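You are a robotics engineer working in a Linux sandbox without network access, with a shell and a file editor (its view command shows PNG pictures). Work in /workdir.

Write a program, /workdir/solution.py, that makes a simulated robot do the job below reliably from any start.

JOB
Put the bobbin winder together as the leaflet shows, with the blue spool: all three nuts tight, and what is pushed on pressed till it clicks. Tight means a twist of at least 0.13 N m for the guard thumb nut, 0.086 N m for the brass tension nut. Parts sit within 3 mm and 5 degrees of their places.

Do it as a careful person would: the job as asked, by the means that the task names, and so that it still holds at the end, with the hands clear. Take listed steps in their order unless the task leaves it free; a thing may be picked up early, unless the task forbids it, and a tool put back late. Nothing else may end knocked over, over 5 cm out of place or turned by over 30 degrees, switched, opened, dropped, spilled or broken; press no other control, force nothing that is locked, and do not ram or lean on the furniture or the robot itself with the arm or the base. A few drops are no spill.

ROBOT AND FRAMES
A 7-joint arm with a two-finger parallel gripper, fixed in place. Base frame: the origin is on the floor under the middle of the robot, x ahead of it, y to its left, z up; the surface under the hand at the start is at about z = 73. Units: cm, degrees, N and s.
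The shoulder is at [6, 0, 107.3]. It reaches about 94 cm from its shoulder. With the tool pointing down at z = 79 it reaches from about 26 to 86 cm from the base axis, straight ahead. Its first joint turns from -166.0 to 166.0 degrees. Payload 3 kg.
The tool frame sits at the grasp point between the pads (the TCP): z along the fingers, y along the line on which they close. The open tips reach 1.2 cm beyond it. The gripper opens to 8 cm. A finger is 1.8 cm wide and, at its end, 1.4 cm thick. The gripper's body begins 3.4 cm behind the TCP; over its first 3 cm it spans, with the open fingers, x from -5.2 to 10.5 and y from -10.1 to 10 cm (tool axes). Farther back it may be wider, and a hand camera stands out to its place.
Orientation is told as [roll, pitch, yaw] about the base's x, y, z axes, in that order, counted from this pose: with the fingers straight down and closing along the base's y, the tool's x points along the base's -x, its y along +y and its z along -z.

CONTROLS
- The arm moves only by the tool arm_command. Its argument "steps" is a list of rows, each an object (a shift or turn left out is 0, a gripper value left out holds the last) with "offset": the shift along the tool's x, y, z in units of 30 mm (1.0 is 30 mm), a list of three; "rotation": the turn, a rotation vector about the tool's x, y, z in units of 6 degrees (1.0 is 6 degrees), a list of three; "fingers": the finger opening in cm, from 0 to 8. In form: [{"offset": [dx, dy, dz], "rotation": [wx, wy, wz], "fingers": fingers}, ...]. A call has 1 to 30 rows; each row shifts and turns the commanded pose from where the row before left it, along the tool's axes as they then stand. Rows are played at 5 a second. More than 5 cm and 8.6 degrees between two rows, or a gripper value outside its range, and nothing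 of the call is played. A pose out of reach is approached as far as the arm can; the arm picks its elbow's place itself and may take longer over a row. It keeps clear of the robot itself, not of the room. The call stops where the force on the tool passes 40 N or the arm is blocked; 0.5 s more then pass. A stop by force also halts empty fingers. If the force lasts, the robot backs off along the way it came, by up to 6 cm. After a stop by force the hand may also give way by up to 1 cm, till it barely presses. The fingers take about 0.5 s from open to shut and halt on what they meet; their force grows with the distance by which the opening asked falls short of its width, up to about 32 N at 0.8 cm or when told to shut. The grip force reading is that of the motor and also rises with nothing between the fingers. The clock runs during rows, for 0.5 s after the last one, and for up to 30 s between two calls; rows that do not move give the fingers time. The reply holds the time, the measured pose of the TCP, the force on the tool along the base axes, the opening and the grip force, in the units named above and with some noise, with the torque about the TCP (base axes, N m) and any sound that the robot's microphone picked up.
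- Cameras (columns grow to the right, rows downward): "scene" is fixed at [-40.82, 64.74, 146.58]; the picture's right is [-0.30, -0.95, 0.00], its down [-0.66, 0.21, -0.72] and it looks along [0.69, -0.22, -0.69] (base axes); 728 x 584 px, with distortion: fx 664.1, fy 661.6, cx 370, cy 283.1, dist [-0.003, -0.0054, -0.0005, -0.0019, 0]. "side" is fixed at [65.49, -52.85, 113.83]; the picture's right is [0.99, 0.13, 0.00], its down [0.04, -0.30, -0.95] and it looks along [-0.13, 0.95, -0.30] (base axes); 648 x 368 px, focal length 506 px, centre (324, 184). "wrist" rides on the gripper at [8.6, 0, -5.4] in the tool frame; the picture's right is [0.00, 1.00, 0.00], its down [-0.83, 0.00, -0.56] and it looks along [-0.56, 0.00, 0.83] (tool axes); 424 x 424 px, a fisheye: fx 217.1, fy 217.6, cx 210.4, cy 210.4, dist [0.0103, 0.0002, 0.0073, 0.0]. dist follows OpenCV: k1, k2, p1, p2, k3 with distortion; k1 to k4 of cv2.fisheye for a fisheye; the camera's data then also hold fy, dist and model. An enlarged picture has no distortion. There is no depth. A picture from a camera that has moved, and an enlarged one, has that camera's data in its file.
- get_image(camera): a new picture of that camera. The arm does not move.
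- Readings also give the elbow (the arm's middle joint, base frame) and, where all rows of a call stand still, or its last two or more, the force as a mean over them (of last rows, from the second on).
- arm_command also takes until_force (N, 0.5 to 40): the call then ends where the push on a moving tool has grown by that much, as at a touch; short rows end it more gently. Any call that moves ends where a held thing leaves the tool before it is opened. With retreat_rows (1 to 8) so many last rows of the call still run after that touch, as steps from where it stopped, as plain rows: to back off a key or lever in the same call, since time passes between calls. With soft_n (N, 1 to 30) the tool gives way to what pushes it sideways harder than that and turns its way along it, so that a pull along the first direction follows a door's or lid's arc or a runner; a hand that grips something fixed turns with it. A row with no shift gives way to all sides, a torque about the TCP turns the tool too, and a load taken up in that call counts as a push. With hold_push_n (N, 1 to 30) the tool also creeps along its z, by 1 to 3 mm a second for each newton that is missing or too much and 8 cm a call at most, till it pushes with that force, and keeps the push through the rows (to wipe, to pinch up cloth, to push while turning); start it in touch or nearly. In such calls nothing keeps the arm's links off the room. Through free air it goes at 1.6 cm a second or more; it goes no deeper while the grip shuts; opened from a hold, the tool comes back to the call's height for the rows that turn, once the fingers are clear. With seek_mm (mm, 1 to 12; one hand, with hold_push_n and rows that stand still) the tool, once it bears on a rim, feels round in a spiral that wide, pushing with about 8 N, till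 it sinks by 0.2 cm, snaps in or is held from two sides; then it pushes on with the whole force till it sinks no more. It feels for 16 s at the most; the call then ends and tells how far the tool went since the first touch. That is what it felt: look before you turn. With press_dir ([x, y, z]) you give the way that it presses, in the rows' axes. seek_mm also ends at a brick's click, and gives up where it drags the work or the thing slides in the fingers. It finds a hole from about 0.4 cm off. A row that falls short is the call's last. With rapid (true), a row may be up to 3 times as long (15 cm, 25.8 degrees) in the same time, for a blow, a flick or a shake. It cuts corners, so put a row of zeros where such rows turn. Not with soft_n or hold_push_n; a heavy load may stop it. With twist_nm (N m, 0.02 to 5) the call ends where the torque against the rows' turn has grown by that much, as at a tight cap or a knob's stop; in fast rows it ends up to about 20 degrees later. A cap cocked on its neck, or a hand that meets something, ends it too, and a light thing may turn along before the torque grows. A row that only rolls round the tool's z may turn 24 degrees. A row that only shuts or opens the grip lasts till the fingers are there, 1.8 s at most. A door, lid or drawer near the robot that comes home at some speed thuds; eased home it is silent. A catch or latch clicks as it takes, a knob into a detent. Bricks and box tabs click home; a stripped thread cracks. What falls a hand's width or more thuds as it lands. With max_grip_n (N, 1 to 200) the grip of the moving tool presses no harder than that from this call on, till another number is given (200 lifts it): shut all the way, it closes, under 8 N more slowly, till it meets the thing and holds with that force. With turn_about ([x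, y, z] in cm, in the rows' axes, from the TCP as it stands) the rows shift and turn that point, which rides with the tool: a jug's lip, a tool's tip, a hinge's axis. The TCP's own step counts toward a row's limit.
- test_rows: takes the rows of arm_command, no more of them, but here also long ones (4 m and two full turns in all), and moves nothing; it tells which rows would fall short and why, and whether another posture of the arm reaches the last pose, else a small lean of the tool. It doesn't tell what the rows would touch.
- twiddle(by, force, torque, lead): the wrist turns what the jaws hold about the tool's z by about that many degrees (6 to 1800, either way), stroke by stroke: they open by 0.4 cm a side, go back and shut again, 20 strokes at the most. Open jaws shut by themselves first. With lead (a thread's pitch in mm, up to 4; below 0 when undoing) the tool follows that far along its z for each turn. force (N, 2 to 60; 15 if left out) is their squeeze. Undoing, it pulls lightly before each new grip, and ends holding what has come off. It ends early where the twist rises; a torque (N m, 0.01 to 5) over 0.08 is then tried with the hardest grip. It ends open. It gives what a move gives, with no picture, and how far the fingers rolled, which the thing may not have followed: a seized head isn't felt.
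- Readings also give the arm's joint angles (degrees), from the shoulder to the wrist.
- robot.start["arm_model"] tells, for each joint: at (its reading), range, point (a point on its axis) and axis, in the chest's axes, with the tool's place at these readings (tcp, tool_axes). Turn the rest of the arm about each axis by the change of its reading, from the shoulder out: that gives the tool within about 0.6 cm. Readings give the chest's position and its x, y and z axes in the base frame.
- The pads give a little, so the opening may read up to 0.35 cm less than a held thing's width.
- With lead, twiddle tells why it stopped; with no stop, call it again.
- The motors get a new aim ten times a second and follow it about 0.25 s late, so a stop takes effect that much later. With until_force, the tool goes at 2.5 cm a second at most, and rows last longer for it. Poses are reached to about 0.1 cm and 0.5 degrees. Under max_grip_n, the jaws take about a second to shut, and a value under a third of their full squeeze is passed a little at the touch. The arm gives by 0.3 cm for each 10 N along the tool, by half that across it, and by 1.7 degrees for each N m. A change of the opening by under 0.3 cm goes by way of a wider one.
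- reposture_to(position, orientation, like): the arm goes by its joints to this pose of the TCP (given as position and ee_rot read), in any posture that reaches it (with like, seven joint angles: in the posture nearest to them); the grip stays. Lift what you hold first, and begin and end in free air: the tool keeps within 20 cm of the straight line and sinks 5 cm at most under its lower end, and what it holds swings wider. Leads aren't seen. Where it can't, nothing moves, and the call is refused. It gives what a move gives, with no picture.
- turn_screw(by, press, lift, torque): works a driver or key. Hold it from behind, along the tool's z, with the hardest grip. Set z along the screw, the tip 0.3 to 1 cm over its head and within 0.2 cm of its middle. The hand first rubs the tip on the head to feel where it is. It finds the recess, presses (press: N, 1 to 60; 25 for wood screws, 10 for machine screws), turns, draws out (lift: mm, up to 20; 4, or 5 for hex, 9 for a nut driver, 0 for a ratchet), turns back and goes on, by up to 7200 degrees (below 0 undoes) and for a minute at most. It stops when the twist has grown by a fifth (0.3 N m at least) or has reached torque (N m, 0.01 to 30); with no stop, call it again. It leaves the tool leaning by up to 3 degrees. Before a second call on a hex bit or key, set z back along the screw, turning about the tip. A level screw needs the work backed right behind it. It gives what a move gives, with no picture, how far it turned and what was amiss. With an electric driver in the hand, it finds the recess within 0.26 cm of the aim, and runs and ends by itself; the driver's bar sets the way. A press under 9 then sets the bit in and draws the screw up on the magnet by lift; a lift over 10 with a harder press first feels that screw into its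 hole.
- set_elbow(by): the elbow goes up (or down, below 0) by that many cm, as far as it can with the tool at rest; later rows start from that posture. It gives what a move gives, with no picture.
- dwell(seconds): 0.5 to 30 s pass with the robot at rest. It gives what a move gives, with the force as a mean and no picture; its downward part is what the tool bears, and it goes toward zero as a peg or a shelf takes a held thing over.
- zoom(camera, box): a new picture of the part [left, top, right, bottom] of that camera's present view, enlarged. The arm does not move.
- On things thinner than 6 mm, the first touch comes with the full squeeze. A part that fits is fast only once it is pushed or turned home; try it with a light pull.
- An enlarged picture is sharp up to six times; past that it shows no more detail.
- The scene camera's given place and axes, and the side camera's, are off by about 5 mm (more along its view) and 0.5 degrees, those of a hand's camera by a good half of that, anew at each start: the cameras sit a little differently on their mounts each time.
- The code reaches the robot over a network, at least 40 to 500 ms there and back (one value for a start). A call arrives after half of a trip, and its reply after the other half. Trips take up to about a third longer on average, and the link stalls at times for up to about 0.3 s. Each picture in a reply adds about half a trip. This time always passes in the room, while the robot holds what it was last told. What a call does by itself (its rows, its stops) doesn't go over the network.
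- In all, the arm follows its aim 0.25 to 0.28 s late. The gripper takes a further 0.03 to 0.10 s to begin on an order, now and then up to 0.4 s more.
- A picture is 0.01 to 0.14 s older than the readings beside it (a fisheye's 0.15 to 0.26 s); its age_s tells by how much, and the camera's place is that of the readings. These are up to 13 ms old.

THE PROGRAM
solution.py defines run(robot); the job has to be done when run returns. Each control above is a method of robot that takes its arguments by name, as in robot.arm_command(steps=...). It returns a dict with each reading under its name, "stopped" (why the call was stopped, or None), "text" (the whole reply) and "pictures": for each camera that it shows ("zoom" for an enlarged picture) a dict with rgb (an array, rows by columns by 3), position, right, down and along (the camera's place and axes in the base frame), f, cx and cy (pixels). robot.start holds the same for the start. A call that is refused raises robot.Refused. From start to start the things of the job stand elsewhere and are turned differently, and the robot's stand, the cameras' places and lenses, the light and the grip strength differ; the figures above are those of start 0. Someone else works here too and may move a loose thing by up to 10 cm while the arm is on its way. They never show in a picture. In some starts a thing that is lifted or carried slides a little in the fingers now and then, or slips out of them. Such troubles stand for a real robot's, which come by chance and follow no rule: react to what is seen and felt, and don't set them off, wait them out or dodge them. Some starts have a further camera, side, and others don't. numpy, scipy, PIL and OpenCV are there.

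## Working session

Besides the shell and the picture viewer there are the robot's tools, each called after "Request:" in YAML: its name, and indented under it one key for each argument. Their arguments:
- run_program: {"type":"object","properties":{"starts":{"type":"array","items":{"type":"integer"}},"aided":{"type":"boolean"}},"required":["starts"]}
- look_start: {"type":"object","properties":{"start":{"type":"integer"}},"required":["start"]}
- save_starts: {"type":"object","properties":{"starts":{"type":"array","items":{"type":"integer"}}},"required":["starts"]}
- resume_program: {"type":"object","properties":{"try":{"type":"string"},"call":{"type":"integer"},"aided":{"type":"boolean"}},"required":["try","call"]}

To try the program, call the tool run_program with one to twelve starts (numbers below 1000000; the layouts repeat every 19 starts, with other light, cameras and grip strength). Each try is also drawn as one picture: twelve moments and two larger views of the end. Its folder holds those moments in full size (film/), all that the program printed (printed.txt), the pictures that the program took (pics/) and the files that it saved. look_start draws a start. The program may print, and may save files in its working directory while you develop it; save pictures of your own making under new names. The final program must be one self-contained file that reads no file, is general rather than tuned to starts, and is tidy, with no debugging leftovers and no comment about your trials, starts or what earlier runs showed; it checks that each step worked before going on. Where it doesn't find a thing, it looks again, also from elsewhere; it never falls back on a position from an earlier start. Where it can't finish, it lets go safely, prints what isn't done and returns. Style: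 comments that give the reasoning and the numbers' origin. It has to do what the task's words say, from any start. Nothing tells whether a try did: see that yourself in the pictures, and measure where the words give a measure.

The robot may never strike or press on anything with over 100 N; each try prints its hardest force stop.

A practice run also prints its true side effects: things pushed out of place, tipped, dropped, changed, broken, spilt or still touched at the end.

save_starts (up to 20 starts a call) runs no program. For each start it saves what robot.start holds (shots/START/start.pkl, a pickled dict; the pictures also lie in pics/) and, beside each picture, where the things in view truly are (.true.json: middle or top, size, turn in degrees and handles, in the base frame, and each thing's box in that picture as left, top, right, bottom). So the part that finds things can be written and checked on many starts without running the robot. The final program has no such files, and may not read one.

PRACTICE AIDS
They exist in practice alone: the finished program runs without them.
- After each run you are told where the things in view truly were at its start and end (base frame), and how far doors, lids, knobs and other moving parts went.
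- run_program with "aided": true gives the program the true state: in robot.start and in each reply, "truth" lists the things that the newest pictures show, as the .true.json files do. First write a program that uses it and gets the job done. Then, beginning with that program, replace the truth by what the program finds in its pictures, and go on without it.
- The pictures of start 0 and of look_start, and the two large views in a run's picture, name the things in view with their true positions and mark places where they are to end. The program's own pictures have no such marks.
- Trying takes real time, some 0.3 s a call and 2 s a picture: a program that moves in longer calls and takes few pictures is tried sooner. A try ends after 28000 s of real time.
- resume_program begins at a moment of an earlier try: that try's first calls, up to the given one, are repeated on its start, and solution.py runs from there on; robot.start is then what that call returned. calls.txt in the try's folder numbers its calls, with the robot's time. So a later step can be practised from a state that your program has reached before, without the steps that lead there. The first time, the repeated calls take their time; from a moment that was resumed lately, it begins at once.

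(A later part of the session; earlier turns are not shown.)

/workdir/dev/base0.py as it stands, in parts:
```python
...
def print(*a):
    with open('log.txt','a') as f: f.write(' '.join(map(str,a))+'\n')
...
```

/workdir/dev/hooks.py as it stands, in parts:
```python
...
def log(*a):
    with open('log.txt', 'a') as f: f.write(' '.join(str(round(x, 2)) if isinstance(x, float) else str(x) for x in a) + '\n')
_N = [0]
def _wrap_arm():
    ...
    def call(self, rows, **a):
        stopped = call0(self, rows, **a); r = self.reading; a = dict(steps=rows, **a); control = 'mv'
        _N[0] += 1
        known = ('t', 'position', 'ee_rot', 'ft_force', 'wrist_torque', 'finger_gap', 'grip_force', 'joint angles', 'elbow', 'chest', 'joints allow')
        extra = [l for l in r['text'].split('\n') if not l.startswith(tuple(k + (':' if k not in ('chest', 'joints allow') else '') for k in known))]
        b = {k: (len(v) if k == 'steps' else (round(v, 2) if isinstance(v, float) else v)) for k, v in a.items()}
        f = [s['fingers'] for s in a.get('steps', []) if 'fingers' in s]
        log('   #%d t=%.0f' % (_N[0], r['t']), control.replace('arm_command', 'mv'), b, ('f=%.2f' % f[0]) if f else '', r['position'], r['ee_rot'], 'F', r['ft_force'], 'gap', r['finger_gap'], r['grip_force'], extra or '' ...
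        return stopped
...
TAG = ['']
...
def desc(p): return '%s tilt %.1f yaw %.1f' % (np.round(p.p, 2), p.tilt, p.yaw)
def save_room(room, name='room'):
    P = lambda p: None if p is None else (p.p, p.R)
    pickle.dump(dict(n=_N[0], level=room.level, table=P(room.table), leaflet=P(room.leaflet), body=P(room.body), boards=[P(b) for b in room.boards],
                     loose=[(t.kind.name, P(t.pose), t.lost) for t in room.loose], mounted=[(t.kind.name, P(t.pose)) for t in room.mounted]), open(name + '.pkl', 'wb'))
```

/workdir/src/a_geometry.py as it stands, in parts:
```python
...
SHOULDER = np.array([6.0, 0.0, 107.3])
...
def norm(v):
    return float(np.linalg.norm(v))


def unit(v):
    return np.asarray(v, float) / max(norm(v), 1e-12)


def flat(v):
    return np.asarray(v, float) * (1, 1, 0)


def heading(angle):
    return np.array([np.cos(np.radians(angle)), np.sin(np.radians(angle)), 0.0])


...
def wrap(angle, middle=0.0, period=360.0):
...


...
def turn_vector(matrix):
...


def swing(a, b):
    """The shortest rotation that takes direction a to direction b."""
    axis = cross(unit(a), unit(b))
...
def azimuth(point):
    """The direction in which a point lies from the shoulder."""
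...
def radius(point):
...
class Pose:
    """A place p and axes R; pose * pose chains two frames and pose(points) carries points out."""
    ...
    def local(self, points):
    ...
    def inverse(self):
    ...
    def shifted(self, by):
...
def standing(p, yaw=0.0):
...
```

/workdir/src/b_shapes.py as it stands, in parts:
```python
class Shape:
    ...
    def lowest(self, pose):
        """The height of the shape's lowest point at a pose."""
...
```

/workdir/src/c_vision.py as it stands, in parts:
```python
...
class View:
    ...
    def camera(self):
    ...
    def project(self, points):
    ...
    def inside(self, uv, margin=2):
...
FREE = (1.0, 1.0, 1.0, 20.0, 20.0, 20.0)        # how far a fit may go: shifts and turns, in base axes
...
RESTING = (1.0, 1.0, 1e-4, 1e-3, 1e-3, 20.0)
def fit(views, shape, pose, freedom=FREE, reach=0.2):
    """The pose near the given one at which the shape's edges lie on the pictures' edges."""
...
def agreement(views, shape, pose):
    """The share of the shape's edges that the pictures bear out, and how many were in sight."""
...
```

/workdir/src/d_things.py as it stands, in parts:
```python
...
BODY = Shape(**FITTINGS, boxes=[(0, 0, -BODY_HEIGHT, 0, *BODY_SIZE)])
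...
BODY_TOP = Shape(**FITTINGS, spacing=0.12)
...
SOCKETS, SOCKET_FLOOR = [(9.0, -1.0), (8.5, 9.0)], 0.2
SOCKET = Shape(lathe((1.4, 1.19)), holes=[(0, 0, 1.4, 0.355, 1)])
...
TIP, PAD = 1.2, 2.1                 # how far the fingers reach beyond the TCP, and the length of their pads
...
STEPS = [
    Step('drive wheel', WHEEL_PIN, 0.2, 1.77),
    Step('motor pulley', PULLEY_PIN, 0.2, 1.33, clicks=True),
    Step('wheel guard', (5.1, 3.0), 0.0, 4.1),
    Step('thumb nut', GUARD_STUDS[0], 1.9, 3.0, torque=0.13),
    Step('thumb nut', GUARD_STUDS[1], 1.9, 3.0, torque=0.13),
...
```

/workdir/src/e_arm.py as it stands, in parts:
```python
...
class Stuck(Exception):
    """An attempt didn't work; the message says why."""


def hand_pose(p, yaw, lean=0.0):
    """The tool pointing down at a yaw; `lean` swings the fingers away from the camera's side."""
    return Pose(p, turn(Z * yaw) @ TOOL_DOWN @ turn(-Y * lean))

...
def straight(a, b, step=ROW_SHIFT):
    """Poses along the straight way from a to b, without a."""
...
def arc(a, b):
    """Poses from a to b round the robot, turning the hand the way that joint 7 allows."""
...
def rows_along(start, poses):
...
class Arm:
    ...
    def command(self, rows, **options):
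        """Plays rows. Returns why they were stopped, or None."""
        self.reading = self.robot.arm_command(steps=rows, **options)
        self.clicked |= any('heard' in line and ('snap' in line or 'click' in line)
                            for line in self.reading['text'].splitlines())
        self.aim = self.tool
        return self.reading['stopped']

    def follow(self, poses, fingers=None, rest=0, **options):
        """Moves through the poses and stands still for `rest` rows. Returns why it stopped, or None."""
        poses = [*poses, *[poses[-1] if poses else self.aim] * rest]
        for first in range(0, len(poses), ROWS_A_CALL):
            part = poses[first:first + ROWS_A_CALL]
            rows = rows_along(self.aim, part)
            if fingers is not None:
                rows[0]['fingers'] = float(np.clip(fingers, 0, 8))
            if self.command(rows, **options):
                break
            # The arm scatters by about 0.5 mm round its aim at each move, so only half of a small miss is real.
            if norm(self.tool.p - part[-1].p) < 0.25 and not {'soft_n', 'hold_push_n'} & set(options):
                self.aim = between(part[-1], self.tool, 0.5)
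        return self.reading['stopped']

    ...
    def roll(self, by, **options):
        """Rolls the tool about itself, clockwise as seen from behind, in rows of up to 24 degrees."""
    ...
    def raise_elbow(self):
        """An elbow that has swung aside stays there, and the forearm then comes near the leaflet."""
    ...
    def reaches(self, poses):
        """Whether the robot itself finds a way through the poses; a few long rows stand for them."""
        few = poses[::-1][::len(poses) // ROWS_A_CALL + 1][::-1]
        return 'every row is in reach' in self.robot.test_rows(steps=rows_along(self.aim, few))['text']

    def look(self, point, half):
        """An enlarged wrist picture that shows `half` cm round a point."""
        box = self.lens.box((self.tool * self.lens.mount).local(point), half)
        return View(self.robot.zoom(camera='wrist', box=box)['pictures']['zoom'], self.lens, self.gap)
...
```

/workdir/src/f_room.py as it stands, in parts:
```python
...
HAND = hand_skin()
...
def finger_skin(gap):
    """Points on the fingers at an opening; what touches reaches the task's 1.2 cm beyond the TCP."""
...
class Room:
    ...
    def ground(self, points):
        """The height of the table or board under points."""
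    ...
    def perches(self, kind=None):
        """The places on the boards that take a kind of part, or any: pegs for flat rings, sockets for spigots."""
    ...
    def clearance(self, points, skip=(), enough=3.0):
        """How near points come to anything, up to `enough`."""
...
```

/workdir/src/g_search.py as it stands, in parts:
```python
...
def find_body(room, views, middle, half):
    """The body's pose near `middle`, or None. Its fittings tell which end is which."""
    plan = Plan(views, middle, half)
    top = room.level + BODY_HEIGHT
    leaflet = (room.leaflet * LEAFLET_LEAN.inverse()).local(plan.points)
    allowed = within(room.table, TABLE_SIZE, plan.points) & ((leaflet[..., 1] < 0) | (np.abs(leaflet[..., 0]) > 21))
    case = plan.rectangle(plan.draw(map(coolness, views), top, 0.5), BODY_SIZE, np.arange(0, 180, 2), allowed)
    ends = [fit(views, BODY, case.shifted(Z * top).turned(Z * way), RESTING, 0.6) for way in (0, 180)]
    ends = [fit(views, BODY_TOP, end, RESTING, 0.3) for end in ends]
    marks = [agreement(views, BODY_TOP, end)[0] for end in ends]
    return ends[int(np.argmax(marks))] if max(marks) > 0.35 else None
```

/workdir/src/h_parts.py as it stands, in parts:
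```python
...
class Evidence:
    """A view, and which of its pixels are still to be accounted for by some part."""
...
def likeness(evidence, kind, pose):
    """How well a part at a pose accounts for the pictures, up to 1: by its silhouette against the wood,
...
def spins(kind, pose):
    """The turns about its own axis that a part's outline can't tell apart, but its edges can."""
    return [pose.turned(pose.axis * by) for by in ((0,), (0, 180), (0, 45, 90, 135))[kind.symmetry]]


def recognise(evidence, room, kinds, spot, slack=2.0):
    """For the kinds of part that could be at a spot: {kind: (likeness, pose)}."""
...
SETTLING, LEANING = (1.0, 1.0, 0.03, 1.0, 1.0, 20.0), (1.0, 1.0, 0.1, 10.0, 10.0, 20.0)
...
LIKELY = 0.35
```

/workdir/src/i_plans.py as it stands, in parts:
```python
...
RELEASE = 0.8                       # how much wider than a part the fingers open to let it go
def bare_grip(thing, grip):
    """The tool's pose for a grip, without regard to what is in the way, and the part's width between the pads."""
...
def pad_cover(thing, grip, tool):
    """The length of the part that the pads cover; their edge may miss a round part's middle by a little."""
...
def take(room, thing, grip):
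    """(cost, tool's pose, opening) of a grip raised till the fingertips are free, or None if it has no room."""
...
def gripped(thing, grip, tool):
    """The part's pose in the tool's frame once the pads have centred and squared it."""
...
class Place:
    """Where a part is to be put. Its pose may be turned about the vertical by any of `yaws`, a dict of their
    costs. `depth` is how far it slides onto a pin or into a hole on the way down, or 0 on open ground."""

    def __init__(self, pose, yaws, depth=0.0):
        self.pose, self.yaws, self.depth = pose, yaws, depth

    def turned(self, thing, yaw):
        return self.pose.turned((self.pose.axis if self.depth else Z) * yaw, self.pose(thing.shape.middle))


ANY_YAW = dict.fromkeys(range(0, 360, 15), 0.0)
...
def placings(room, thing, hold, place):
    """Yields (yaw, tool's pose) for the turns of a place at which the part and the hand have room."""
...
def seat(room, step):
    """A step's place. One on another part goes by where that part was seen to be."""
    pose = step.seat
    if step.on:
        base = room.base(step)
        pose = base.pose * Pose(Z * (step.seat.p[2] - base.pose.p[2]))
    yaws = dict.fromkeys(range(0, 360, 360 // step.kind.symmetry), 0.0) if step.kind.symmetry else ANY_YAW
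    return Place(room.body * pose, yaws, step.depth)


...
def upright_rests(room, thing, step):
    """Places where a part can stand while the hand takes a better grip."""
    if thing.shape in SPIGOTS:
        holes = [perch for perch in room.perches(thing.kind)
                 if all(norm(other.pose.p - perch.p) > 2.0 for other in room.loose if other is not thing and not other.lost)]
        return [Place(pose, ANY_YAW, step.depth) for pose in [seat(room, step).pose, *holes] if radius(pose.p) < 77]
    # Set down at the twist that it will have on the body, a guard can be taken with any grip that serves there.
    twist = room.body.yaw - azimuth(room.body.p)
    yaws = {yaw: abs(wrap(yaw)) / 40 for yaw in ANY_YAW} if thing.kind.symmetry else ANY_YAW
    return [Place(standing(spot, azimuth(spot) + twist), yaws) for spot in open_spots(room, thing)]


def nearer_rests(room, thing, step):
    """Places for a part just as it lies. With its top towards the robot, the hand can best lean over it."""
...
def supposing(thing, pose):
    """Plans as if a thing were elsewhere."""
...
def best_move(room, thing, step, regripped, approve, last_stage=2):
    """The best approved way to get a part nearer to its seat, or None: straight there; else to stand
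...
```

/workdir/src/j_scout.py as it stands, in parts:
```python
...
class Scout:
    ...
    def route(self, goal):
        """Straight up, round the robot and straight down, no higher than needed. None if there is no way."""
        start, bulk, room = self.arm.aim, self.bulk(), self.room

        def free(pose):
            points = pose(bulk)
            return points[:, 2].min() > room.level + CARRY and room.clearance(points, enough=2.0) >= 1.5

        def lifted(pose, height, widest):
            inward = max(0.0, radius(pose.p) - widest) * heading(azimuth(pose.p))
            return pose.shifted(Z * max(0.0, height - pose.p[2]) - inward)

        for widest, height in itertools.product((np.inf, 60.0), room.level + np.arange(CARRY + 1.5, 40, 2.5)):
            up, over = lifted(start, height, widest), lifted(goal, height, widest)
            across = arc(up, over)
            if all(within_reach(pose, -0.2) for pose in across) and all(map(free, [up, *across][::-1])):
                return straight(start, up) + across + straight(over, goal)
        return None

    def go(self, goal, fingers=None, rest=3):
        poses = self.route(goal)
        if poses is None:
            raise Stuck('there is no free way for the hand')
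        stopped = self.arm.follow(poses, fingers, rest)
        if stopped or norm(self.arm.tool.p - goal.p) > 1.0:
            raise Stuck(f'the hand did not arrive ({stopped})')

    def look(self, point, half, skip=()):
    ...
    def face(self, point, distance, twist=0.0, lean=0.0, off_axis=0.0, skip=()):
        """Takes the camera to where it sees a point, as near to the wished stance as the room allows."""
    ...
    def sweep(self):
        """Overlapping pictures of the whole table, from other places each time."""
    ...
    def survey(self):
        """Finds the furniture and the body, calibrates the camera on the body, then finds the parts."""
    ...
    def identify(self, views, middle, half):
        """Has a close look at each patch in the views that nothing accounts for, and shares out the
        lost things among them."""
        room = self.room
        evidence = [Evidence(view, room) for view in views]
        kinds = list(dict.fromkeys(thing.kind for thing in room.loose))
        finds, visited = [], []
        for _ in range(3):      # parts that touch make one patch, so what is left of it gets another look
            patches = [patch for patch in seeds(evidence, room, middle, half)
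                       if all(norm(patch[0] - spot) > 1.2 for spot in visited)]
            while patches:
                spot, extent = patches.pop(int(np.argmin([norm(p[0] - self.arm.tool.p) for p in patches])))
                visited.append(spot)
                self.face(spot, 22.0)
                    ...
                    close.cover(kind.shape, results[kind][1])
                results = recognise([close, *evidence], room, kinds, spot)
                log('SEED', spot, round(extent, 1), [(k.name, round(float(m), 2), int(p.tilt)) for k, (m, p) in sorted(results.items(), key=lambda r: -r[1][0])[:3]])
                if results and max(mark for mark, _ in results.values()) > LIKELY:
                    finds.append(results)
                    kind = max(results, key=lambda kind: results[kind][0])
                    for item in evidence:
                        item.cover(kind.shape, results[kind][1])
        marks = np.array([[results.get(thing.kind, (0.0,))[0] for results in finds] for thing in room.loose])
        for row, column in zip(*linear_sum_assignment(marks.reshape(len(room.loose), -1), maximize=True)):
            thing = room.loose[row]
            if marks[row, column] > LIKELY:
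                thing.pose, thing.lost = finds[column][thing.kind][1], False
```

```bash
cd /workdir && python3 - <<'E'
def sub(p,a,b,n=1):
    s=open(p).read();assert s.count(a)>=1,(p,a);open(p,'w').write(s.replace(a,b) if n==0 else s.replace(a,b,n))
p='src/j_scout.py'
sub(p,'''        """Straight up, round the robot and straight down, no higher than needed. None if there is no way."""''',
'''        """The legs of a way straight up, round the robot and straight down, no higher than needed; None if
        there is none. The arm lags by 0.25 s, so two still rows keep it from cutting a corner."""''')
sub(p,"return straight(start, up) + across + straight(over, goal)","return straight(start, up) + [up] * 2, across + [over] * 2, straight(over, goal)")
sub(p,'''        poses = self.route(goal)
        if poses is None:
            raise Stuck('there is no free way for the hand')
        stopped = self.arm.follow(poses, fingers, rest)
        if stopped or norm(self.arm.tool.p - goal.p) > 1.0:
            raise Stuck(f'the hand did not arrive ({stopped})')
''','''        """Takes the hand to a pose. The fingers change their opening once they are up in free air."""
        legs = self.route(goal)
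        if legs is None:
            raise Stuck('there is no free way for the hand')
        up, across, down = legs
        stopped = self.arm.follow(up + across + down, fingers, rest, len(up))
        if stopped or norm(self.arm.tool.p - goal.p) > 1.0:
            raise Stuck(f'the hand did not arrive ({stopped})')
        self.arm.raise_elbow()
''')
sub(p,"kinds = list(dict.fromkeys(thing.kind for thing in room.loose))","lost = [thing for thing in room.loose if thing.lost]\n        kinds = list(dict.fromkeys(thing.kind for thing in lost))")
sub(p,"for results in finds] for thing in room.loose])","for results in finds] for thing in lost])")
sub(p,"marks.reshape(len(room.loose), -1), maximize=True)):\n            thing = room.loose[row]","marks.reshape(len(lost), -1), maximize=True)):\n            thing = lost[row]")
s=open(p).read().rstrip('\n')
s+='''

    def review(self, views, middle, half):
        """Gives up the known things that are gone from the views, and looks for the lost ones in them."""
        for thing in self.room.loose:
            if not thing.lost and norm(flat(thing.middle - middle)) < half:
                evidence = [Evidence(view, self.room, [thing]) for view in views if view.inside(view.project(thing.middle))]
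                mark = likeness(evidence, thing.kind, thing.pose)
                thing.lost = mark is not None and mark < 0.15
                log('REVIEW', thing.kind.name, mark)
        self.identify(views, middle, half)

    def find(self, kind):
        """The nearest loose part of a kind. If all are lost, it looks where one last was, then everywhere."""
        things = [thing for thing in self.room.loose if thing.kind is kind]
        spots = [flat(thing.middle) + Z * self.room.level for thing in things if thing.pose is not None]
        for spot in [*spots, None, None, None]:
            if not all(thing.lost for thing in things):
                break
            TAG[0] = 'find'
            if spot is None:
                self.review(self.sweep(), self.room.table.p, 66)
                continue
            views = []
            for twist in (0, 100):
                self.face(spot, 34.0, twist)
                views.append(self.look(spot, 15.0))
            self.review(views, spot, 16)
        found = [thing for thing in things if not thing.lost]
        if not found:
            raise Missing(f'the {kind.name} is nowhere to be seen')
        return min(found, key=lambda thing: norm(thing.middle - self.room.body.p))

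    def see_body(self, point):
        """Checks that the body still stands where it did, by a picture round a point on it."""
        room, winder = self.room, self.room.winder()
        parts = [BODY, *room.mounted]
        TAG[0] = 'body'
        view = self.look(point, 9.0, parts)
        pose = fit([view], winder, room.body, RESTING, 0.25)
        mark, count = agreement([view], winder, pose)
        log('BODY', pose.p - room.body.p, pose.yaw - room.body.yaw, mark, count)
        if count < 150:
            return
        if mark > 0.35:
            room.body = pose
            return
        for twists in ((0, 100), (-60, 170)):
            views = []
            for twist in twists:
                self.face(room.body.p, 38.0, twist, skip=parts)
                views.append(self.look(room.body.p, 22.0, parts))
            pose = find_body(room, views, room.body.p, 30)
            if pose is not None:
                room.body = pose
                raise Stuck('the winder has been moved')
        raise Stuck('the winder is not to be seen')


'''
open(p,'w').write(s)
p='src/g_search.py'
sub(p,'''    ends = [fit(views, BODY_TOP, end, RESTING, 0.3) for end in ends]
    marks = [agreement(views, BODY_TOP, end)[0] for end in ends]''','''    winder = room.winder()
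    ends = [fit(views, winder, end, RESTING, 0.3) for end in ends]
    marks = [agreement(views, winder, end)[0] for end in ends]''')
p='src/e_arm.py'
sub(p,'''    """An attempt didn't work; the message says why."""
''','''    """An attempt didn't work; the message says why."""


class Missing(Stuck):
    """A part has been sought everywhere in vain, so there is no point in another attempt."""
''')
sub(p,'''    def follow(self, poses, fingers=None, rest=0, **options):
        """Moves through the poses and stands still for `rest` rows. Returns why it stopped, or None."""''',
'''    def follow(self, poses, fingers=None, rest=0, fingers_from=0, **options):
        """Moves through the poses and stands still for `rest` rows; the fingers move at the row
        `fingers_from`. Returns why it stopped, or None."""''')
sub(p,'''            if fingers is not None:
                rows[0]['fingers'] = float(np.clip(fingers, 0, 8))''','''            if fingers is not None and first <= fingers_from < first + len(rows):
                rows[fingers_from - first]['fingers'] = float(np.clip(fingers, 0, 8))''')
sub(p,'''        self.clicked |= any('heard' in line and ('snap' in line or 'click' in line)
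                            for line in self.reading['text'].splitlines())
''','''        heard = ' '.join(line for line in self.reading['text'].splitlines() if 'heard' in line)
        self.clicked = (self.clicked or 'snap' in heard or 'click' in heard) and 'pop' not in heard
''')
sub(p,'''        return 'every row is in reach' in self.robot.test_rows(steps=rows_along(self.aim, few))['text']
''','''        try:
            return 'every row is in reach' in self.robot.test_rows(steps=rows_along(self.aim, few))['text']
        except self.robot.Refused:      # too long to be tested
            return True
''')
sub('src/h_parts.py',"((0,), (0, 180), (0, 45, 90, 135))[kind.symmetry]","((0,), (0, 180), range(0, 180, 30))[kind.symmetry]")
p='src/i_plans.py'
sub(p,'''costs. `depth` is how far it slides onto a pin or into a hole on the way down, or 0 on open ground."""

    def __init__(self, pose, yaws, depth=0.0):
        self.pose, self.yaws, self.depth = pose, yaws, depth
''','''costs. `depth` is how far it slides onto a pin or into a hole on the way down, or 0 on open ground, and
    `guide` is the shape and pose of what has that pin or hole."""

    def __init__(self, pose, yaws, depth=0.0, guide=None):
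        self.pose, self.yaws, self.depth, self.guide = pose, yaws, depth, guide
''')
sub(p,'''    pose = step.seat
    if step.on:
        base = room.base(step)
        pose = base.pose * Pose(Z * (step.seat.p[2] - base.pose.p[2]))
''','''    pose, guide = step.seat, (BODY_TOP, room.body)
    if step.on:
        base = room.base(step)
        pose, guide = base.pose * Pose(Z * (step.seat.p[2] - base.pose.p[2])), (base.shape, room.body * base.pose)
''')
sub(p,"return Place(room.body * pose, yaws, step.depth)","return Place(room.body * pose, yaws, step.depth, guide)")
sub(p,'''        return [Place(pose, ANY_YAW, step.depth) for pose in [seat(room, step).pose, *holes] if radius(pose.p) < 77]''',
'''        places = [Place(room.body * step.seat, ANY_YAW, step.depth, (BODY_TOP, room.body))]
        places += [Place(hole, ANY_YAW, step.depth, (SOCKET, hole.shifted(-Z * SOCKET_FLOOR))) for hole in holes]
        return [place for place in places if radius(place.pose.p) < 77]''')
E
cat > src/k_hands.py <<'E'
# ----------------------------------------------------------------------------------------------
# Taking parts, and putting them down or in.
# ----------------------------------------------------------------------------------------------

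SEEN = 0.45         # the agreement of a part that is where it is thought to be; bare wood gives about 0.15
GIVE = 0.03         # how far the arm gives for each newton along the tool, as the task says


def best_fit(views, shape, starts, freedom, reach):
    """(agreement with the newest view, pose) of the best fit from several starts; the first wins a near tie."""
    fits = [fit(views, shape, start, freedom, reach) for start in starts]
    marks = [agreement(views, shape, pose)[0] for pose in fits]
    best = fits[int(np.argmax(np.array(marks) + 0.03 * (np.arange(len(marks)) == 0)))]
    return agreement(views[-1:], shape, best)[0], best


class Hands(Scout):

    def ease(self, goal, step=1.0, force=6.0, **options):
        """A careful straight move through what should be free air."""
        stopped = self.arm.line(goal, step, until_force=force, **options)
        if stopped and norm(self.arm.tool.p - goal.p) > 0.35 or self.dropped():
            raise Stuck(f'the hand did not get through ({stopped})')

    def dropped(self):
        return self.held is not None and self.arm.gap < 0.15

    def let_go(self, pushing=0.0):
        """Takes the push off and opens the fingers. The thing is loose from then on."""
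        arm, thing = self.arm, self.held
        thing.pose, self.held = arm.tool * thing.pose, None
        self.room.loose.append(thing)
        if pushing:
            arm.line(arm.aim.shifted(Z * GIVE * pushing))
        arm.follow([], max(arm.gap + 0.2, thing.kind.width) + RELEASE, rest=2)

    def measure(self, thing, views):
        """Fits a loose part anew. One that stands flat has a known height, which sharpens the rest."""
        room, kind, pose = self.room, thing.kind, thing.pose
        footing = min([room.ground(pose.p), *(perch.p[2] for perch in room.perches(kind) if norm(perch.p - pose.p) < 0.5)],
                      key=lambda z: abs(z - pose.p[2]))
        freedom = SETTLING if pose.tilt > 45 else LEANING
        if pose.tilt < 2.5 and abs(footing - pose.p[2]) < 0.2:
            pose, freedom = standing(flat(pose.p) + Z * footing, pose.yaw), RESTING
        mark, pose = best_fit(views, kind.shape, spins(kind, pose), freedom, 0.3)
        log('MEASURE', kind.name, desc(pose), 'moved', pose.p - thing.pose.p, mark)
        if mark < SEEN:
            del views[:-1]
            mark, pose = recognise([Evidence(views[0], room, [thing])], room, [kind], thing.middle).get(kind, (0.0, None))
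            log('RECOGNISE', mark, pose and desc(pose))
            if mark < LIKELY:
                thing.lost = True
                raise Stuck(f'the {kind.name} is not where it was')
        thing.pose = pose

    def pick(self, thing, move):
        """Comes down on a part in two stages, looking at each, since it may have been moved meanwhile."""
        arm, room, grip, views = self.arm, self.room, move.grip, []
        thing.pose = move.pose
        _, tool, opening = take(room, thing, grip)
        self.go(tool.shifted(Z * 10), opening, rest=4)
        for next_height, rest in ((4.5, 4), (1.5, 1)):
            TAG[0] = 'pick'
            views.append(self.look(thing.middle, thing.shape.size + 1.0, [thing]))
            self.measure(thing, views)
            taken = take(room, thing, grip)
            if taken is None or norm(taken[1].p - tool.p) > 1.5 or norm(turn_vector(taken[1].R @ tool.R.T)) > 15:
                raise Stuck(f'the {thing.kind.name} lies otherwise than it seemed to')
            _, tool, opening = taken
            arm.line(tool.shifted(Z * (arm.aim.p[2] - tool.p[2])), fingers=opening)
            self.ease(tool.shifted(Z * next_height), 1.5, rest=rest)
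        self.ease(tool, 0.5, rest=1)
        if pad_cover(thing, grip, tool) < 0.36:     # a thin part on the ground: feel for the ground
            if arm.line(tool.shifted(-Z * 0.35), 0.05, until_force=2.0):
                arm.line(arm.aim.shifted(Z * 0.08))
        before = arm.tool
        arm.follow([], 0.0, rest=2)
        width = bare_grip(thing, grip)[1]
        log('GRIP', thing.kind.name, arm.gap, width, arm.reading['grip_force'], 'miss', before.p - tool.p, arm.tool.p - before.p)
        # The pads give by up to 0.35 cm, and a skewed part turns between them.
        if not (0.15 if move.rough else max(0.15, width - 0.55)) < arm.gap < width + 0.3:
            arm.follow([], opening, rest=2)
            thing.lost = True
            raise Stuck(f'the fingers missed the {thing.kind.name}')
        thing.pose = before.inverse() * thing.pose if move.rough else gripped(thing, grip, before)
        room.loose.remove(thing)
        self.held = thing
        self.ease(arm.aim.shifted(Z * 3.0), force=15.0)

    def see_hold(self):
        """Measures how the part sits in the fingers. It may have slid along itself or swung between the pads."""
        arm, thing = self.arm, self.held
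        shape, prior = thing.shape, arm.tool * thing.pose
        TAG[0] = 'hold'
        view = self.look(prior(shape.middle), shape.size + 0.6, [thing])
        line, pivot = arm.tool.R[:, 1], prior(Z * thing.kind.pivot)
        starts = spins(thing.kind, prior) if thing.kind.symmetry == 2 else [prior]
        starts += [prior.shifted(-Z * by) for by in (0.3, 0.6, 1.0, -0.3)]
        starts += [prior.turned(line * by, pivot) for by in (-20, -10, 10, 20)]
        mark, pose = best_fit([view], shape, starts, FREE, 0.2)
        hold = arm.tool.inverse() * pose
        log('HOLD', thing.kind.name, hold(shape.middle) - thing.pose(shape.middle), turn_vector(swing(thing.pose.axis, hold.axis)), mark)
        if mark < SEEN:
            raise Stuck(f'the {thing.kind.name} is not in the fingers as it should be')
        # One picture tells distance and tilt only about as well as they were known before.
        middle, ray = pose(shape.middle), unit(pose(shape.middle) - view.camera.p)
        farther, tipped = (middle - prior(shape.middle)) @ ray, turn_vector(swing(prior.axis, pose.axis))
        if abs(farther) < 0.3 and norm(tipped) < 4.0:
            pose = pose.turned(-tipped / 2, middle).shifted(-ray * farther / 2)
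        thing.pose = arm.tool.inverse() * pose

    def placing(self, place, above):
        """The yaw of the best way to put the held part at a place that the arm reaches `above` it too."""
        for yaw, tool in placings(self.room, self.held, self.held.pose, place):
            legs = self.route(tool.shifted(Z * above))
            if legs and self.arm.reaches([*sum(legs, []), tool]):
                return yaw
        raise Stuck(f'the {self.held.kind.name} cannot be brought to its place as it is held')

    def tool_for(self, place, yaw):
        return place.turned(self.held, yaw) * self.held.pose.inverse()

    def line_up(self, place):
        """Brings the held part to just over its pin or hole. Both are measured from one stance, so what
        is left of the camera's error cancels. Returns the part's pose when home."""
        arm, room, thing = self.arm, self.room, self.held
        # The camera looks past the part's edge at about 50 degrees.
        low = place.depth + 1.0 + 0.8 * min(thing.shape.radius, 2.5)
        high = max(low, room.ceiling + 1.5 - thing.shape.lowest(place.pose))
        yaw = self.placing(place, high)
        self.go(self.tool_for(place, yaw).shifted(Z * high), rest=4)
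        shape, guide = place.guide
        if shape is not SOCKET:
            before = room.body
            self.see_body(place.pose.p)
            place.pose, guide = (room.body * before.inverse() * pose for pose in (place.pose, guide))
        self.ease(self.tool_for(place, yaw).shifted(Z * low), 1.5, rest=4)

        TAG[0] = 'guide'
        view = self.look(place.pose(Z * (place.depth - 0.5)), 7.0 if thing.kind.symmetry == 1 else 2.5, [BODY])
        view.blockers = [blocker for blocker in view.blockers if blocker[0] is not shape]
        seen = fit([view], shape, guide, (0.3, 0.3, 1e-4, 1e-3, 1e-3, 1e-3), 0.4 if shape is SOCKET else 0.15)
        mark, count = agreement([view], shape, seen)
        log('GUIDE', seen.p - guide.p, mark, count)
        if count >= 20 and mark > 0.3:
            place.pose = place.pose.shifted(seen.p - guide.p)
        place.guide = shape, guide
        self.see_hold()
        # The part's turn about itself is only known now, and a swung part needs the hand elsewhere.
        tools = dict(placings(room, thing, thing.pose, place))
        yaw = min(tools, key=lambda yaw: norm(turn_vector(tools[yaw].R @ arm.tool.R.T)), default=None)
        if yaw is None or norm(turn_vector(tools[yaw].R @ arm.tool.R.T)) > 25:
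            raise Stuck(f'the {thing.kind.name} sits otherwise in the fingers than it should')
        home = place.turned(thing, yaw)
        arm.line(tools[yaw].shifted(home.axis * low))
        for above in (1.0, 0.3):
            self.ease(tools[yaw].shifted(home.axis * (place.depth + above)), rest=2)
        log('MISS', (arm.tool * thing.pose).p - home(Z * (place.depth + 0.3)))
        return home

    def height(self, home):
        """How far the held part is from home, by the arm's readings."""
        return home.local((self.arm.tool * self.held.pose).p)[2]

    def push(self, home, force, rows=8, **options):
        self.arm.follow([], rest=rows, hold_push_n=force, press_dir=(-home.axis @ self.arm.tool.R).round(4).tolist(), **options)
        log('PUSH', force, self.height(home))
        if self.dropped():
            raise Stuck(f'the {self.held.kind.name} slipped out')

    def enter(self, home, depth, end):
        """Slides the held part down to `end` above home, giving way sideways so that the chamfer guides it.
        Says whether it is past the chamfer, which is 0.25 cm long at most."""
        arm = self.arm

        def slide():
            goal = arm.aim.shifted(home.axis * (end - self.height(home)))
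            arm.line(goal, 0.1 if depth < 2 else 0.2, until_force=3.0, soft_n=2.0)
            log('SLIDE', self.height(home))
            return self.height(home) < depth - 0.3

        if slide():
            return True
        self.push(home, 4.0, soft_n=2.0)
        if self.height(home) > depth - 0.3:
            self.push(home, 4.0, 2, seek_mm=3.0)
        return self.height(home) < depth - 0.3 and (self.height(home) < end + 1.0 or slide())

    def thread(self, place, end):
        """Gets the held part onto its pin or into its hole; returns its pose when home."""
        for tries_left in (2, 1, 0):
            try:
                home = self.line_up(place)
                if self.enter(home, place.depth, end):
                    return home
                self.ease(self.arm.aim.shifted(Z * 2.0), force=15.0)
                raise Stuck(f'the {self.held.kind.name} does not go in')
            except Stuck as why:
                log('THREAD', why)
                if not tries_left or self.dropped():
                    raise

    def set_down(self, place, rough):
        """Puts the held part where the hand can take it anew."""
        arm, thing = self.arm, self.held
        if place.depth:     # let go above the ridge that would snap it in
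            home = self.thread(place, 0.45)
            self.let_go()
            thing.pose = Pose(home(Z * 0.1), swing(thing.pose.axis, Z) @ thing.pose.R)
        else:
            yaw = self.placing(place, 3.0)
            self.go(self.tool_for(place, yaw).shifted(Z * 3.0), rest=4)
            if not rough:
                with contextlib.suppress(Stuck):
                    self.see_hold()
            self.lower(self.tool_for(place, yaw))
            if not rough:
                thing.pose = standing(flat(thing.pose.p) + Z * place.pose.p[2], thing.pose.yaw)
        self.ease(arm.aim.shifted(Z * 4.0), 1.5)

    def lower(self, tool):
        """Goes down to where the held part should touch the ground, on till it does, and lets go."""
        arm, thing = self.arm, self.held
        arm.line(tool.shifted(Z * (arm.aim.p[2] - tool.p[2])))
        if not arm.line(tool.shifted(Z * 0.5), 0.5, until_force=2.5):
            arm.line(tool.shifted(-Z * 1.0), 0.1, until_force=2.5)
        self.let_go(2.0)
        thing.lost = False

    def put_aside(self):
        """Frees the hand of a part that could not be fitted, on the nearest open spot."""
        arm, room, thing = self.arm, self.room, self.held
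        with supposing(thing, arm.tool * thing.pose):
            places = nearer_rests(room, thing, None)
        for place in places:
            with contextlib.suppress(Stuck):
                self.set_down(place, True)
            if self.held is None or self.dropped():
                break
        if self.held:
            self.let_go()
        thing.lost = True


E
cat > src/l_job.py <<'E'
# ----------------------------------------------------------------------------------------------
# The job.
# ----------------------------------------------------------------------------------------------

PITCH = 0.1         # the nuts' lead: they sink 0.62 cm in 6.2 turns
ATTEMPTS = 10       # for each step, counting the times that a part is set down for a better grip


class Fitter(Hands):

    def press(self, home):
        """Pushes harder and harder till the part clicks. The snaps take 3 to 14 N."""
        for force in (4.0, 7.0, 10.0, 13.0, 16.0, 20.0):
            for _ in range(4):
                before = self.height(home)
                if not self.arm.clicked:
                    self.push(home, force, soft_n=2.0)
                if before - self.height(home) < 0.12:
                    break
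            if self.arm.clicked:
                break
        return force

    def free_twists(self, nut, home):
        """The ends of the widest turn that the hand has room for over a nut."""
        hand = np.vstack([HAND, finger_skin(nut.kind.width + RELEASE) - 0.3 * Z])
        twists = np.arange(-100, 191, 10)
        free = [self.room.clearance(self.over(nut, home, twist, 0.0)(hand), [nut], 0.5) > 0.25 for twist in twists]
        runs = [[twist for twist, _ in run] for room, run in itertools.groupby(zip(twists, free), lambda t: t[1]) if room]
        widest = max(runs, key=len, default=[0])
        if widest[-1] - widest[0] < 70:
            raise Stuck('there is no room to turn the nut')
        return widest[0], widest[-1]

    @staticmethod
    def over(nut, home, twist, height):
        return hand_pose(home(Z * (height + nut.kind.tips + TIP)), azimuth(home.p) + twist)

    def screw(self, nut, home, torque):
        """Runs a nut down stroke by stroke, with the hand centred on the stud, and tightens it."""
        arm, (last, first) = self.arm, self.free_twists(nut, home)
        height = max(0.0, home.local(nut.pose.p)[2] - 0.1)

        def twist():
            return wrap(arm.tool.yaw - 180 - azimuth(home.p), (first + last) / 2)

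        def regrip():
            arm.follow([], nut.kind.width + RELEASE, rest=1)
            arm.line(self.over(nut, home, twist(), height))
            arm.roll(twist() - first)
            self.ease(self.over(nut, home, first, height), rest=1)
            arm.follow([], 0.0, rest=1)
            if abs(arm.gap - nut.kind.width) > 0.55:
                raise Stuck('the nut is not on its stud')

        turned = 0.0
        while turned < 10 * 360:
            regrip()
            stopped = arm.roll(first - last, twist_nm=0.05)
            log('STROKE', turned, twist(), height, arm.reading['wrist_torque'], stopped)
            turned += max(first - twist(), 30.0)
            height = max(0.0, height - PITCH * (first - twist()) / 360)
            if stopped and twist() - last < 70:
                regrip()
            if stopped and self.tighten(torque):
                break
        else:
            raise Stuck('the nut does not get tight')
        arm.follow([], nut.kind.width + RELEASE, rest=2)

    def tighten(self, torque):
        """Turns on in small steps till the wrist feels 1.6 times the torque asked for, to allow for its
        noise, or till the fingers slip at more than that torque. Says False if the nut still runs free."""
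        felt = []
        for count in range(1, 14):
            self.arm.roll(5.0)
            felt.append(self.arm.reading['wrist_torque'][2])
            if count >= 3 and np.median(felt[-3:]) > 1.6 * torque or count == 7 and np.median(felt[-3:]) < 0.07:
                break
        log('TIGHTEN', felt)
        return np.median(felt[-5:]) > 1.15 * torque

    def see_seat(self, thing, step, home):
        """How far a part that was let go stands above its seat. Raises Stuck if it isn't on its pin at all."""
        shape = thing.shape
        TAG[0] = 'seat'
        view = self.look(home(shape.middle), shape.size + 1.2, [thing])
        starts = [home.shifted(home.axis * height) for height in np.arange(0, step.depth + 0.2, 0.3)]
        mark, pose = best_fit([view], shape, starts, (0.03, 0.03, 1.0, 1e-3, 1e-3, 20.0), 0.2)
        log('SEAT', thing.kind.name, home.local(pose.p), wrap(pose.yaw - home.yaw), mark)
        thing.pose, thing.lost = pose, mark < SEEN
        if thing.lost:
            raise Stuck(f'the {thing.kind.name} is not on its pin')
        return home.local(pose.p)[2]

    def mount(self, step):
        arm, room, thing = self.arm, self.room, self.held
        arm.clicked = False
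        place = seat(room, step)
        home, force = self.thread(place, -0.3), 3.0
        if step.clicks:
            force = self.press(home)
        elif step.torque or self.height(home) > 0.25:
            force = 4.0
            self.push(home, force, soft_n=2.0)
        self.let_go(force)
        if step.torque:
            self.screw(thing, home, step.torque)
        self.ease(arm.aim.shifted(Z * 4.5), 1.5, rest=4)
        if abs(self.see_seat(thing, step, home)) > 0.2:
            raise Stuck(f'the {thing.kind.name} is not down on its seat')
        if step.clicks and not arm.clicked:
            raise Stuck(f'the {thing.kind.name} did not click')
        room.loose.remove(thing)
        thing.pose = Pose(step.seat.p, room.body.R.T @ home.R) if step.on else step.seat
        room.mounted.append(thing)

    def within_range(self, move):
        """Whether the robot itself finds the poses of a move."""
        legs = self.route(move.tool.shifted(Z * 10))
        onward = arc(move.tool.shifted(Z * 10), move.there.shifted(Z * 8))
        return legs is not None and self.arm.reaches([*sum(legs, []), move.tool]) and \
            self.arm.reaches([*sum(legs, [])[3::4], *onward[3::4], move.there])

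    def do(self, step):
        regripped = False
        for attempts_left in range(ATTEMPTS)[::-1]:
            try:
                thing = self.find(step.kind)
                move = best_move(self.room, thing, step, regripped, self.within_range)
                if move is None:
                    thing.lost = True       # so that it is looked at afresh
                    raise Stuck(f'there is no way to take the {step.kind.name} as it lies')
                log('MOVE', step.kind.name, desc(move.pose), 'r', radius(move.pose.p), move.grip, move.place and desc(move.place.pose), move.rough)
                self.pick(thing, move)
                if move.place is None:
                    return self.mount(step)
                self.set_down(move.place, move.rough)
                regripped, thing.lost = True, move.rough
            except Stuck as why:
                log('STUCK', why)
                self.recover()
                if isinstance(why, Missing) or not attempts_left:
                    raise
        raise Stuck(f'the {step.kind.name} never came to lie so that it could be fitted')

    def recover(self):
        """Leaves the hand empty and off the work after an attempt that failed."""
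        arm, thing = self.arm, self.held
        arm.follow([], rest=3)
        if self.dropped():
            self.let_go()
            thing.lost = True
        elif thing:
            self.put_aside()
        elif arm.reading['grip_force'] > 5.0:
            arm.follow([], arm.gap + 1.0, rest=2)

    def park(self):
        """Takes the hand up and back from the table."""
        direction = azimuth(self.arm.tool.p)
        self.go(hand_pose(flat(SHOULDER) + 50 * heading(direction) + Z * (self.room.level + 32), direction), 8.0)


def run(robot):
    fitter, done = Fitter(robot), 0
    try:
        fitter.survey()
        for step in STEPS:
            save_state(fitter, done)
            fitter.do(step)
            done += 1
        print('The bobbin winder is put together.')
    except Stuck as why:
        print(f'Stopped because {why}. Not fitted: ' + ', '.join(step.kind.name for step in STEPS[done:]) + '.')
    with contextlib.suppress(Stuck):
        fitter.park()
E
cat >> dev/hooks.py <<'E'
def save_state(f, done):
    log('STEP', done, STEPS[done].kind.name, 'call', _N[0], 't', f.arm.reading['t'], 'cpu', time.process_time())
    save_room(f.room, 'room%d' % done)
    L = f.arm.lens
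    pickle.dump(dict(given=(L.given.p, L.given.R), error=(L.error.p, L.error.R), wood=L.wood, data=L.data, side=L.side, facing=f.facing, rounds=f.rounds), open('lens.pkl', 'wb'))
E
dev/build.sh dev/hooks.py; grep -n "" runs/016_start0/calls.txt | head -8 | cut -c1-200; grep -c . runs/016_start0/calls.txt; tail -3 runs/016_start0/log.txt | cut -c1-200
```

```text
2219 solution.py
1:1 7.5 s arm_command
2:2 10.0 s arm_command
3:3 10.4 s test_rows
4:4 10.8 s test_rows
5:5 11.3 s test_rows
6:6 11.7 s test_rows
7:7 17.6 s arm_command
8:8 23.3 s arm_command
366
   #64 t=332 mv {'steps': 14}  [33.42, -47.62, 100.05] [0.0, 0.1, -15.2] F [-0.5, -0.3, -0.2] gap 8.0 0.1 ['mean force: [-0.52, 0.68, 0.47]']
   #65 t=339 mv {'steps': 24}  [40.79, -60.16, 77.88] [0.1, -14.9, 124.5] F [0.8, 0.4, 0.0] gap 8.0 0.1 ['mean force: [0.12, -0.45, -0.49]']
   #66 t=345 mv {'steps': 23}  [33.47, -47.7, 100.09] [0.0, -0.3, -15.0] F [0.7, 0.9, -0.6] gap 8.0 0.0 ['mean force: [-0.13, -0.03, 0.26]']
```

Request:
run_program:
  starts: [3,0]

```text
start 3: the program ran to its end; ended at 1141 s after 703 calls; force stops 0; side effects: none; picture: runs/017_start3/film.png
truly, at the start (base frame, cm): bobbin winder body middle [31.7, 49.7, 77.1], turned -134.0 degrees; drive wheel middle [63.5, 13.4, 75.7], turned -104.0 degrees; wheel guard middle [78.7, 35.3, 74.5], turned -118.0 degrees; tension disc middle [17.9, 56.8, 74.8], turned -45.0 degrees; tension disc middle [13.6, 61.0, 74.8], turned -45.0 degrees; tension spring middle [35.4, 71.4, 74.5], turned -76.0 degrees; felt pad middle [17.5, 70.6, 74.8], turned -45.0 degrees; tall blue spool middle [4.0, 84.1, 75.6], turned -53.0 degrees; motor pulley middle [51.6, 47.7, 73.6], turned -1.0 degrees; guard thumb nut middle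 [54.9, 43.7, 73.6], turned 138.0 degrees; guard thumb nut middle [54.6, 28.0, 74.4], turned -69.0 degrees; empty bobbin middle [37.5, 31.5, 73.5], turned 164.0 degrees; speed knob middle [51.3, 13.8, 73.9], turned -77.0 degrees; thread guide post middle [45.0, 33.8, 75.4], turned -146.0 degrees; brass tension nut middle [7.0, 65.8, 74.4], turned -122.0 degrees; spool pin middle [23.9, 64.2, 78.6], turned -45.0 degrees
truly, at the end (base frame, cm): bobbin winder body middle [31.7, 49.7, 77.1], turned -134.0 degrees; drive wheel middle [29.7, 43.3, 79.3], turned -58.0 degrees; wheel guard middle [30.4, 44.0, 78.1], turned -133.0 degrees; tension disc middle [32.9, 56.9, 78.2], turned -44.0 degrees; tension disc middle [32.8, 57.0, 78.6], turned -89.0 degrees; tension spring middle [32.9, 56.9, 79.5], turned -95.0 degrees; felt pad middle [39.8, 53.8, 79.7], turned -165.0 degrees; tall blue spool middle [39.7, 53.8, 82.5], turned -52.0 degrees; motor pulley middle [32.2, 45.8, 78.0], turned -65.0 degrees; guard thumb nut middle [33.9, 47.6, 79.7], turned 124.0 degrees; guard thumb nut middle [26.9, 40.3, 79.7], turned -83.0 degrees; empty bobbin middle [29.7, 43.3, 80.6], turned 166.0 degrees; speed knob middle [23.5, 47.2, 78.3], turned -46.0 degrees; thread guide post middle [28.1, 52.5, 79.7], turned -126.0 degrees; brass tension nut middle [32.8, 57.0, 80.8], turned 171.0 degrees; spool pin middle [39.7, 53.9, 81.9], turned -59.0 degrees
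The bobbin winder is put together.

start 0: the program ran to its end; ended at 1498 s after 770 calls; force stops 0; side effects: none; picture: runs/017_start0/film.png
truly, at the start (base frame, cm): bobbin winder body middle [46.3, 46.0, 77.1], turned -31.0 degrees; drive wheel middle [83.7, 14.5, 74.9], turned -79.0 degrees; wheel guard middle [76.4, 40.1, 74.7], turned -144.0 degrees; tension disc middle [24.0, 56.0, 74.8], turned -49.0 degrees; tension disc middle [20.1, 60.5, 74.8], turned -49.0 degrees; tension spring middle [3.2, 78.7, 73.7], turned -179.0 degrees; felt pad middle [24.6, 69.8, 74.8], turned -49.0 degrees; tall blue spool middle [32.1, 54.5, 74.7], turned -138.0 degrees; motor pulley middle [50.7, 21.1, 73.6], turned 162.0 degrees; guard thumb nut middle [62.2, 37.4, 74.4], turned -87.0 degrees; guard thumb nut middle [62.8, 18.8, 74.4], turned -62.0 degrees; empty bobbin middle [76.0, 20.4, 74.3], turned 70.0 degrees; speed knob middle [48.4, 25.3, 73.9], turned -116.0 degrees; thread guide post middle [58.0, 13.6, 75.4], turned 7.0 degrees; brass tension nut middle [11.3, 63.1, 74.0], turned -176.0 degrees; spool pin middle [30.5, 63.0, 78.6], turned -49.0 degrees
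truly, at the end (base frame, cm): bobbin winder body middle [46.4, 45.9, 77.1], turned -31.0 degrees; drive wheel middle [53.2, 45.3, 79.3], turned -53.0 degrees; wheel guard middle [52.2, 45.9, 78.1], turned -31.0 degrees; tension disc middle [39.1, 45.4, 78.2], turned -63.0 degrees; tension disc middle [39.1, 45.4, 78.6], turned -92.0 degrees; tension spring middle [39.1, 45.4, 79.5], turned 150.0 degrees; felt pad middle [40.7, 52.9, 79.7], turned -55.0 degrees; tall blue spool middle [40.7, 52.9, 82.5], turned -136.0 degrees; motor pulley middle [50.1, 47.2, 78.0], turned -142.0 degrees; guard thumb nut middle [47.9, 48.5, 79.7], turned -139.0 degrees; guard thumb nut middle [56.7, 43.2, 79.7], turned -56.0 degrees; empty bobbin middle [53.2, 45.3, 80.6], turned 115.0 degrees; speed knob middle [50.6, 38.5, 78.3], turned -57.0 degrees; thread guide post middle [44.5, 41.8, 79.7], turned -29.0 degrees; brass tension nut middle [39.1, 45.5, 80.8], turned 22.0 degrees; spool pin middle [40.7, 52.9, 81.9], turned -50.0 degrees
The bobbin winder is put together.
```

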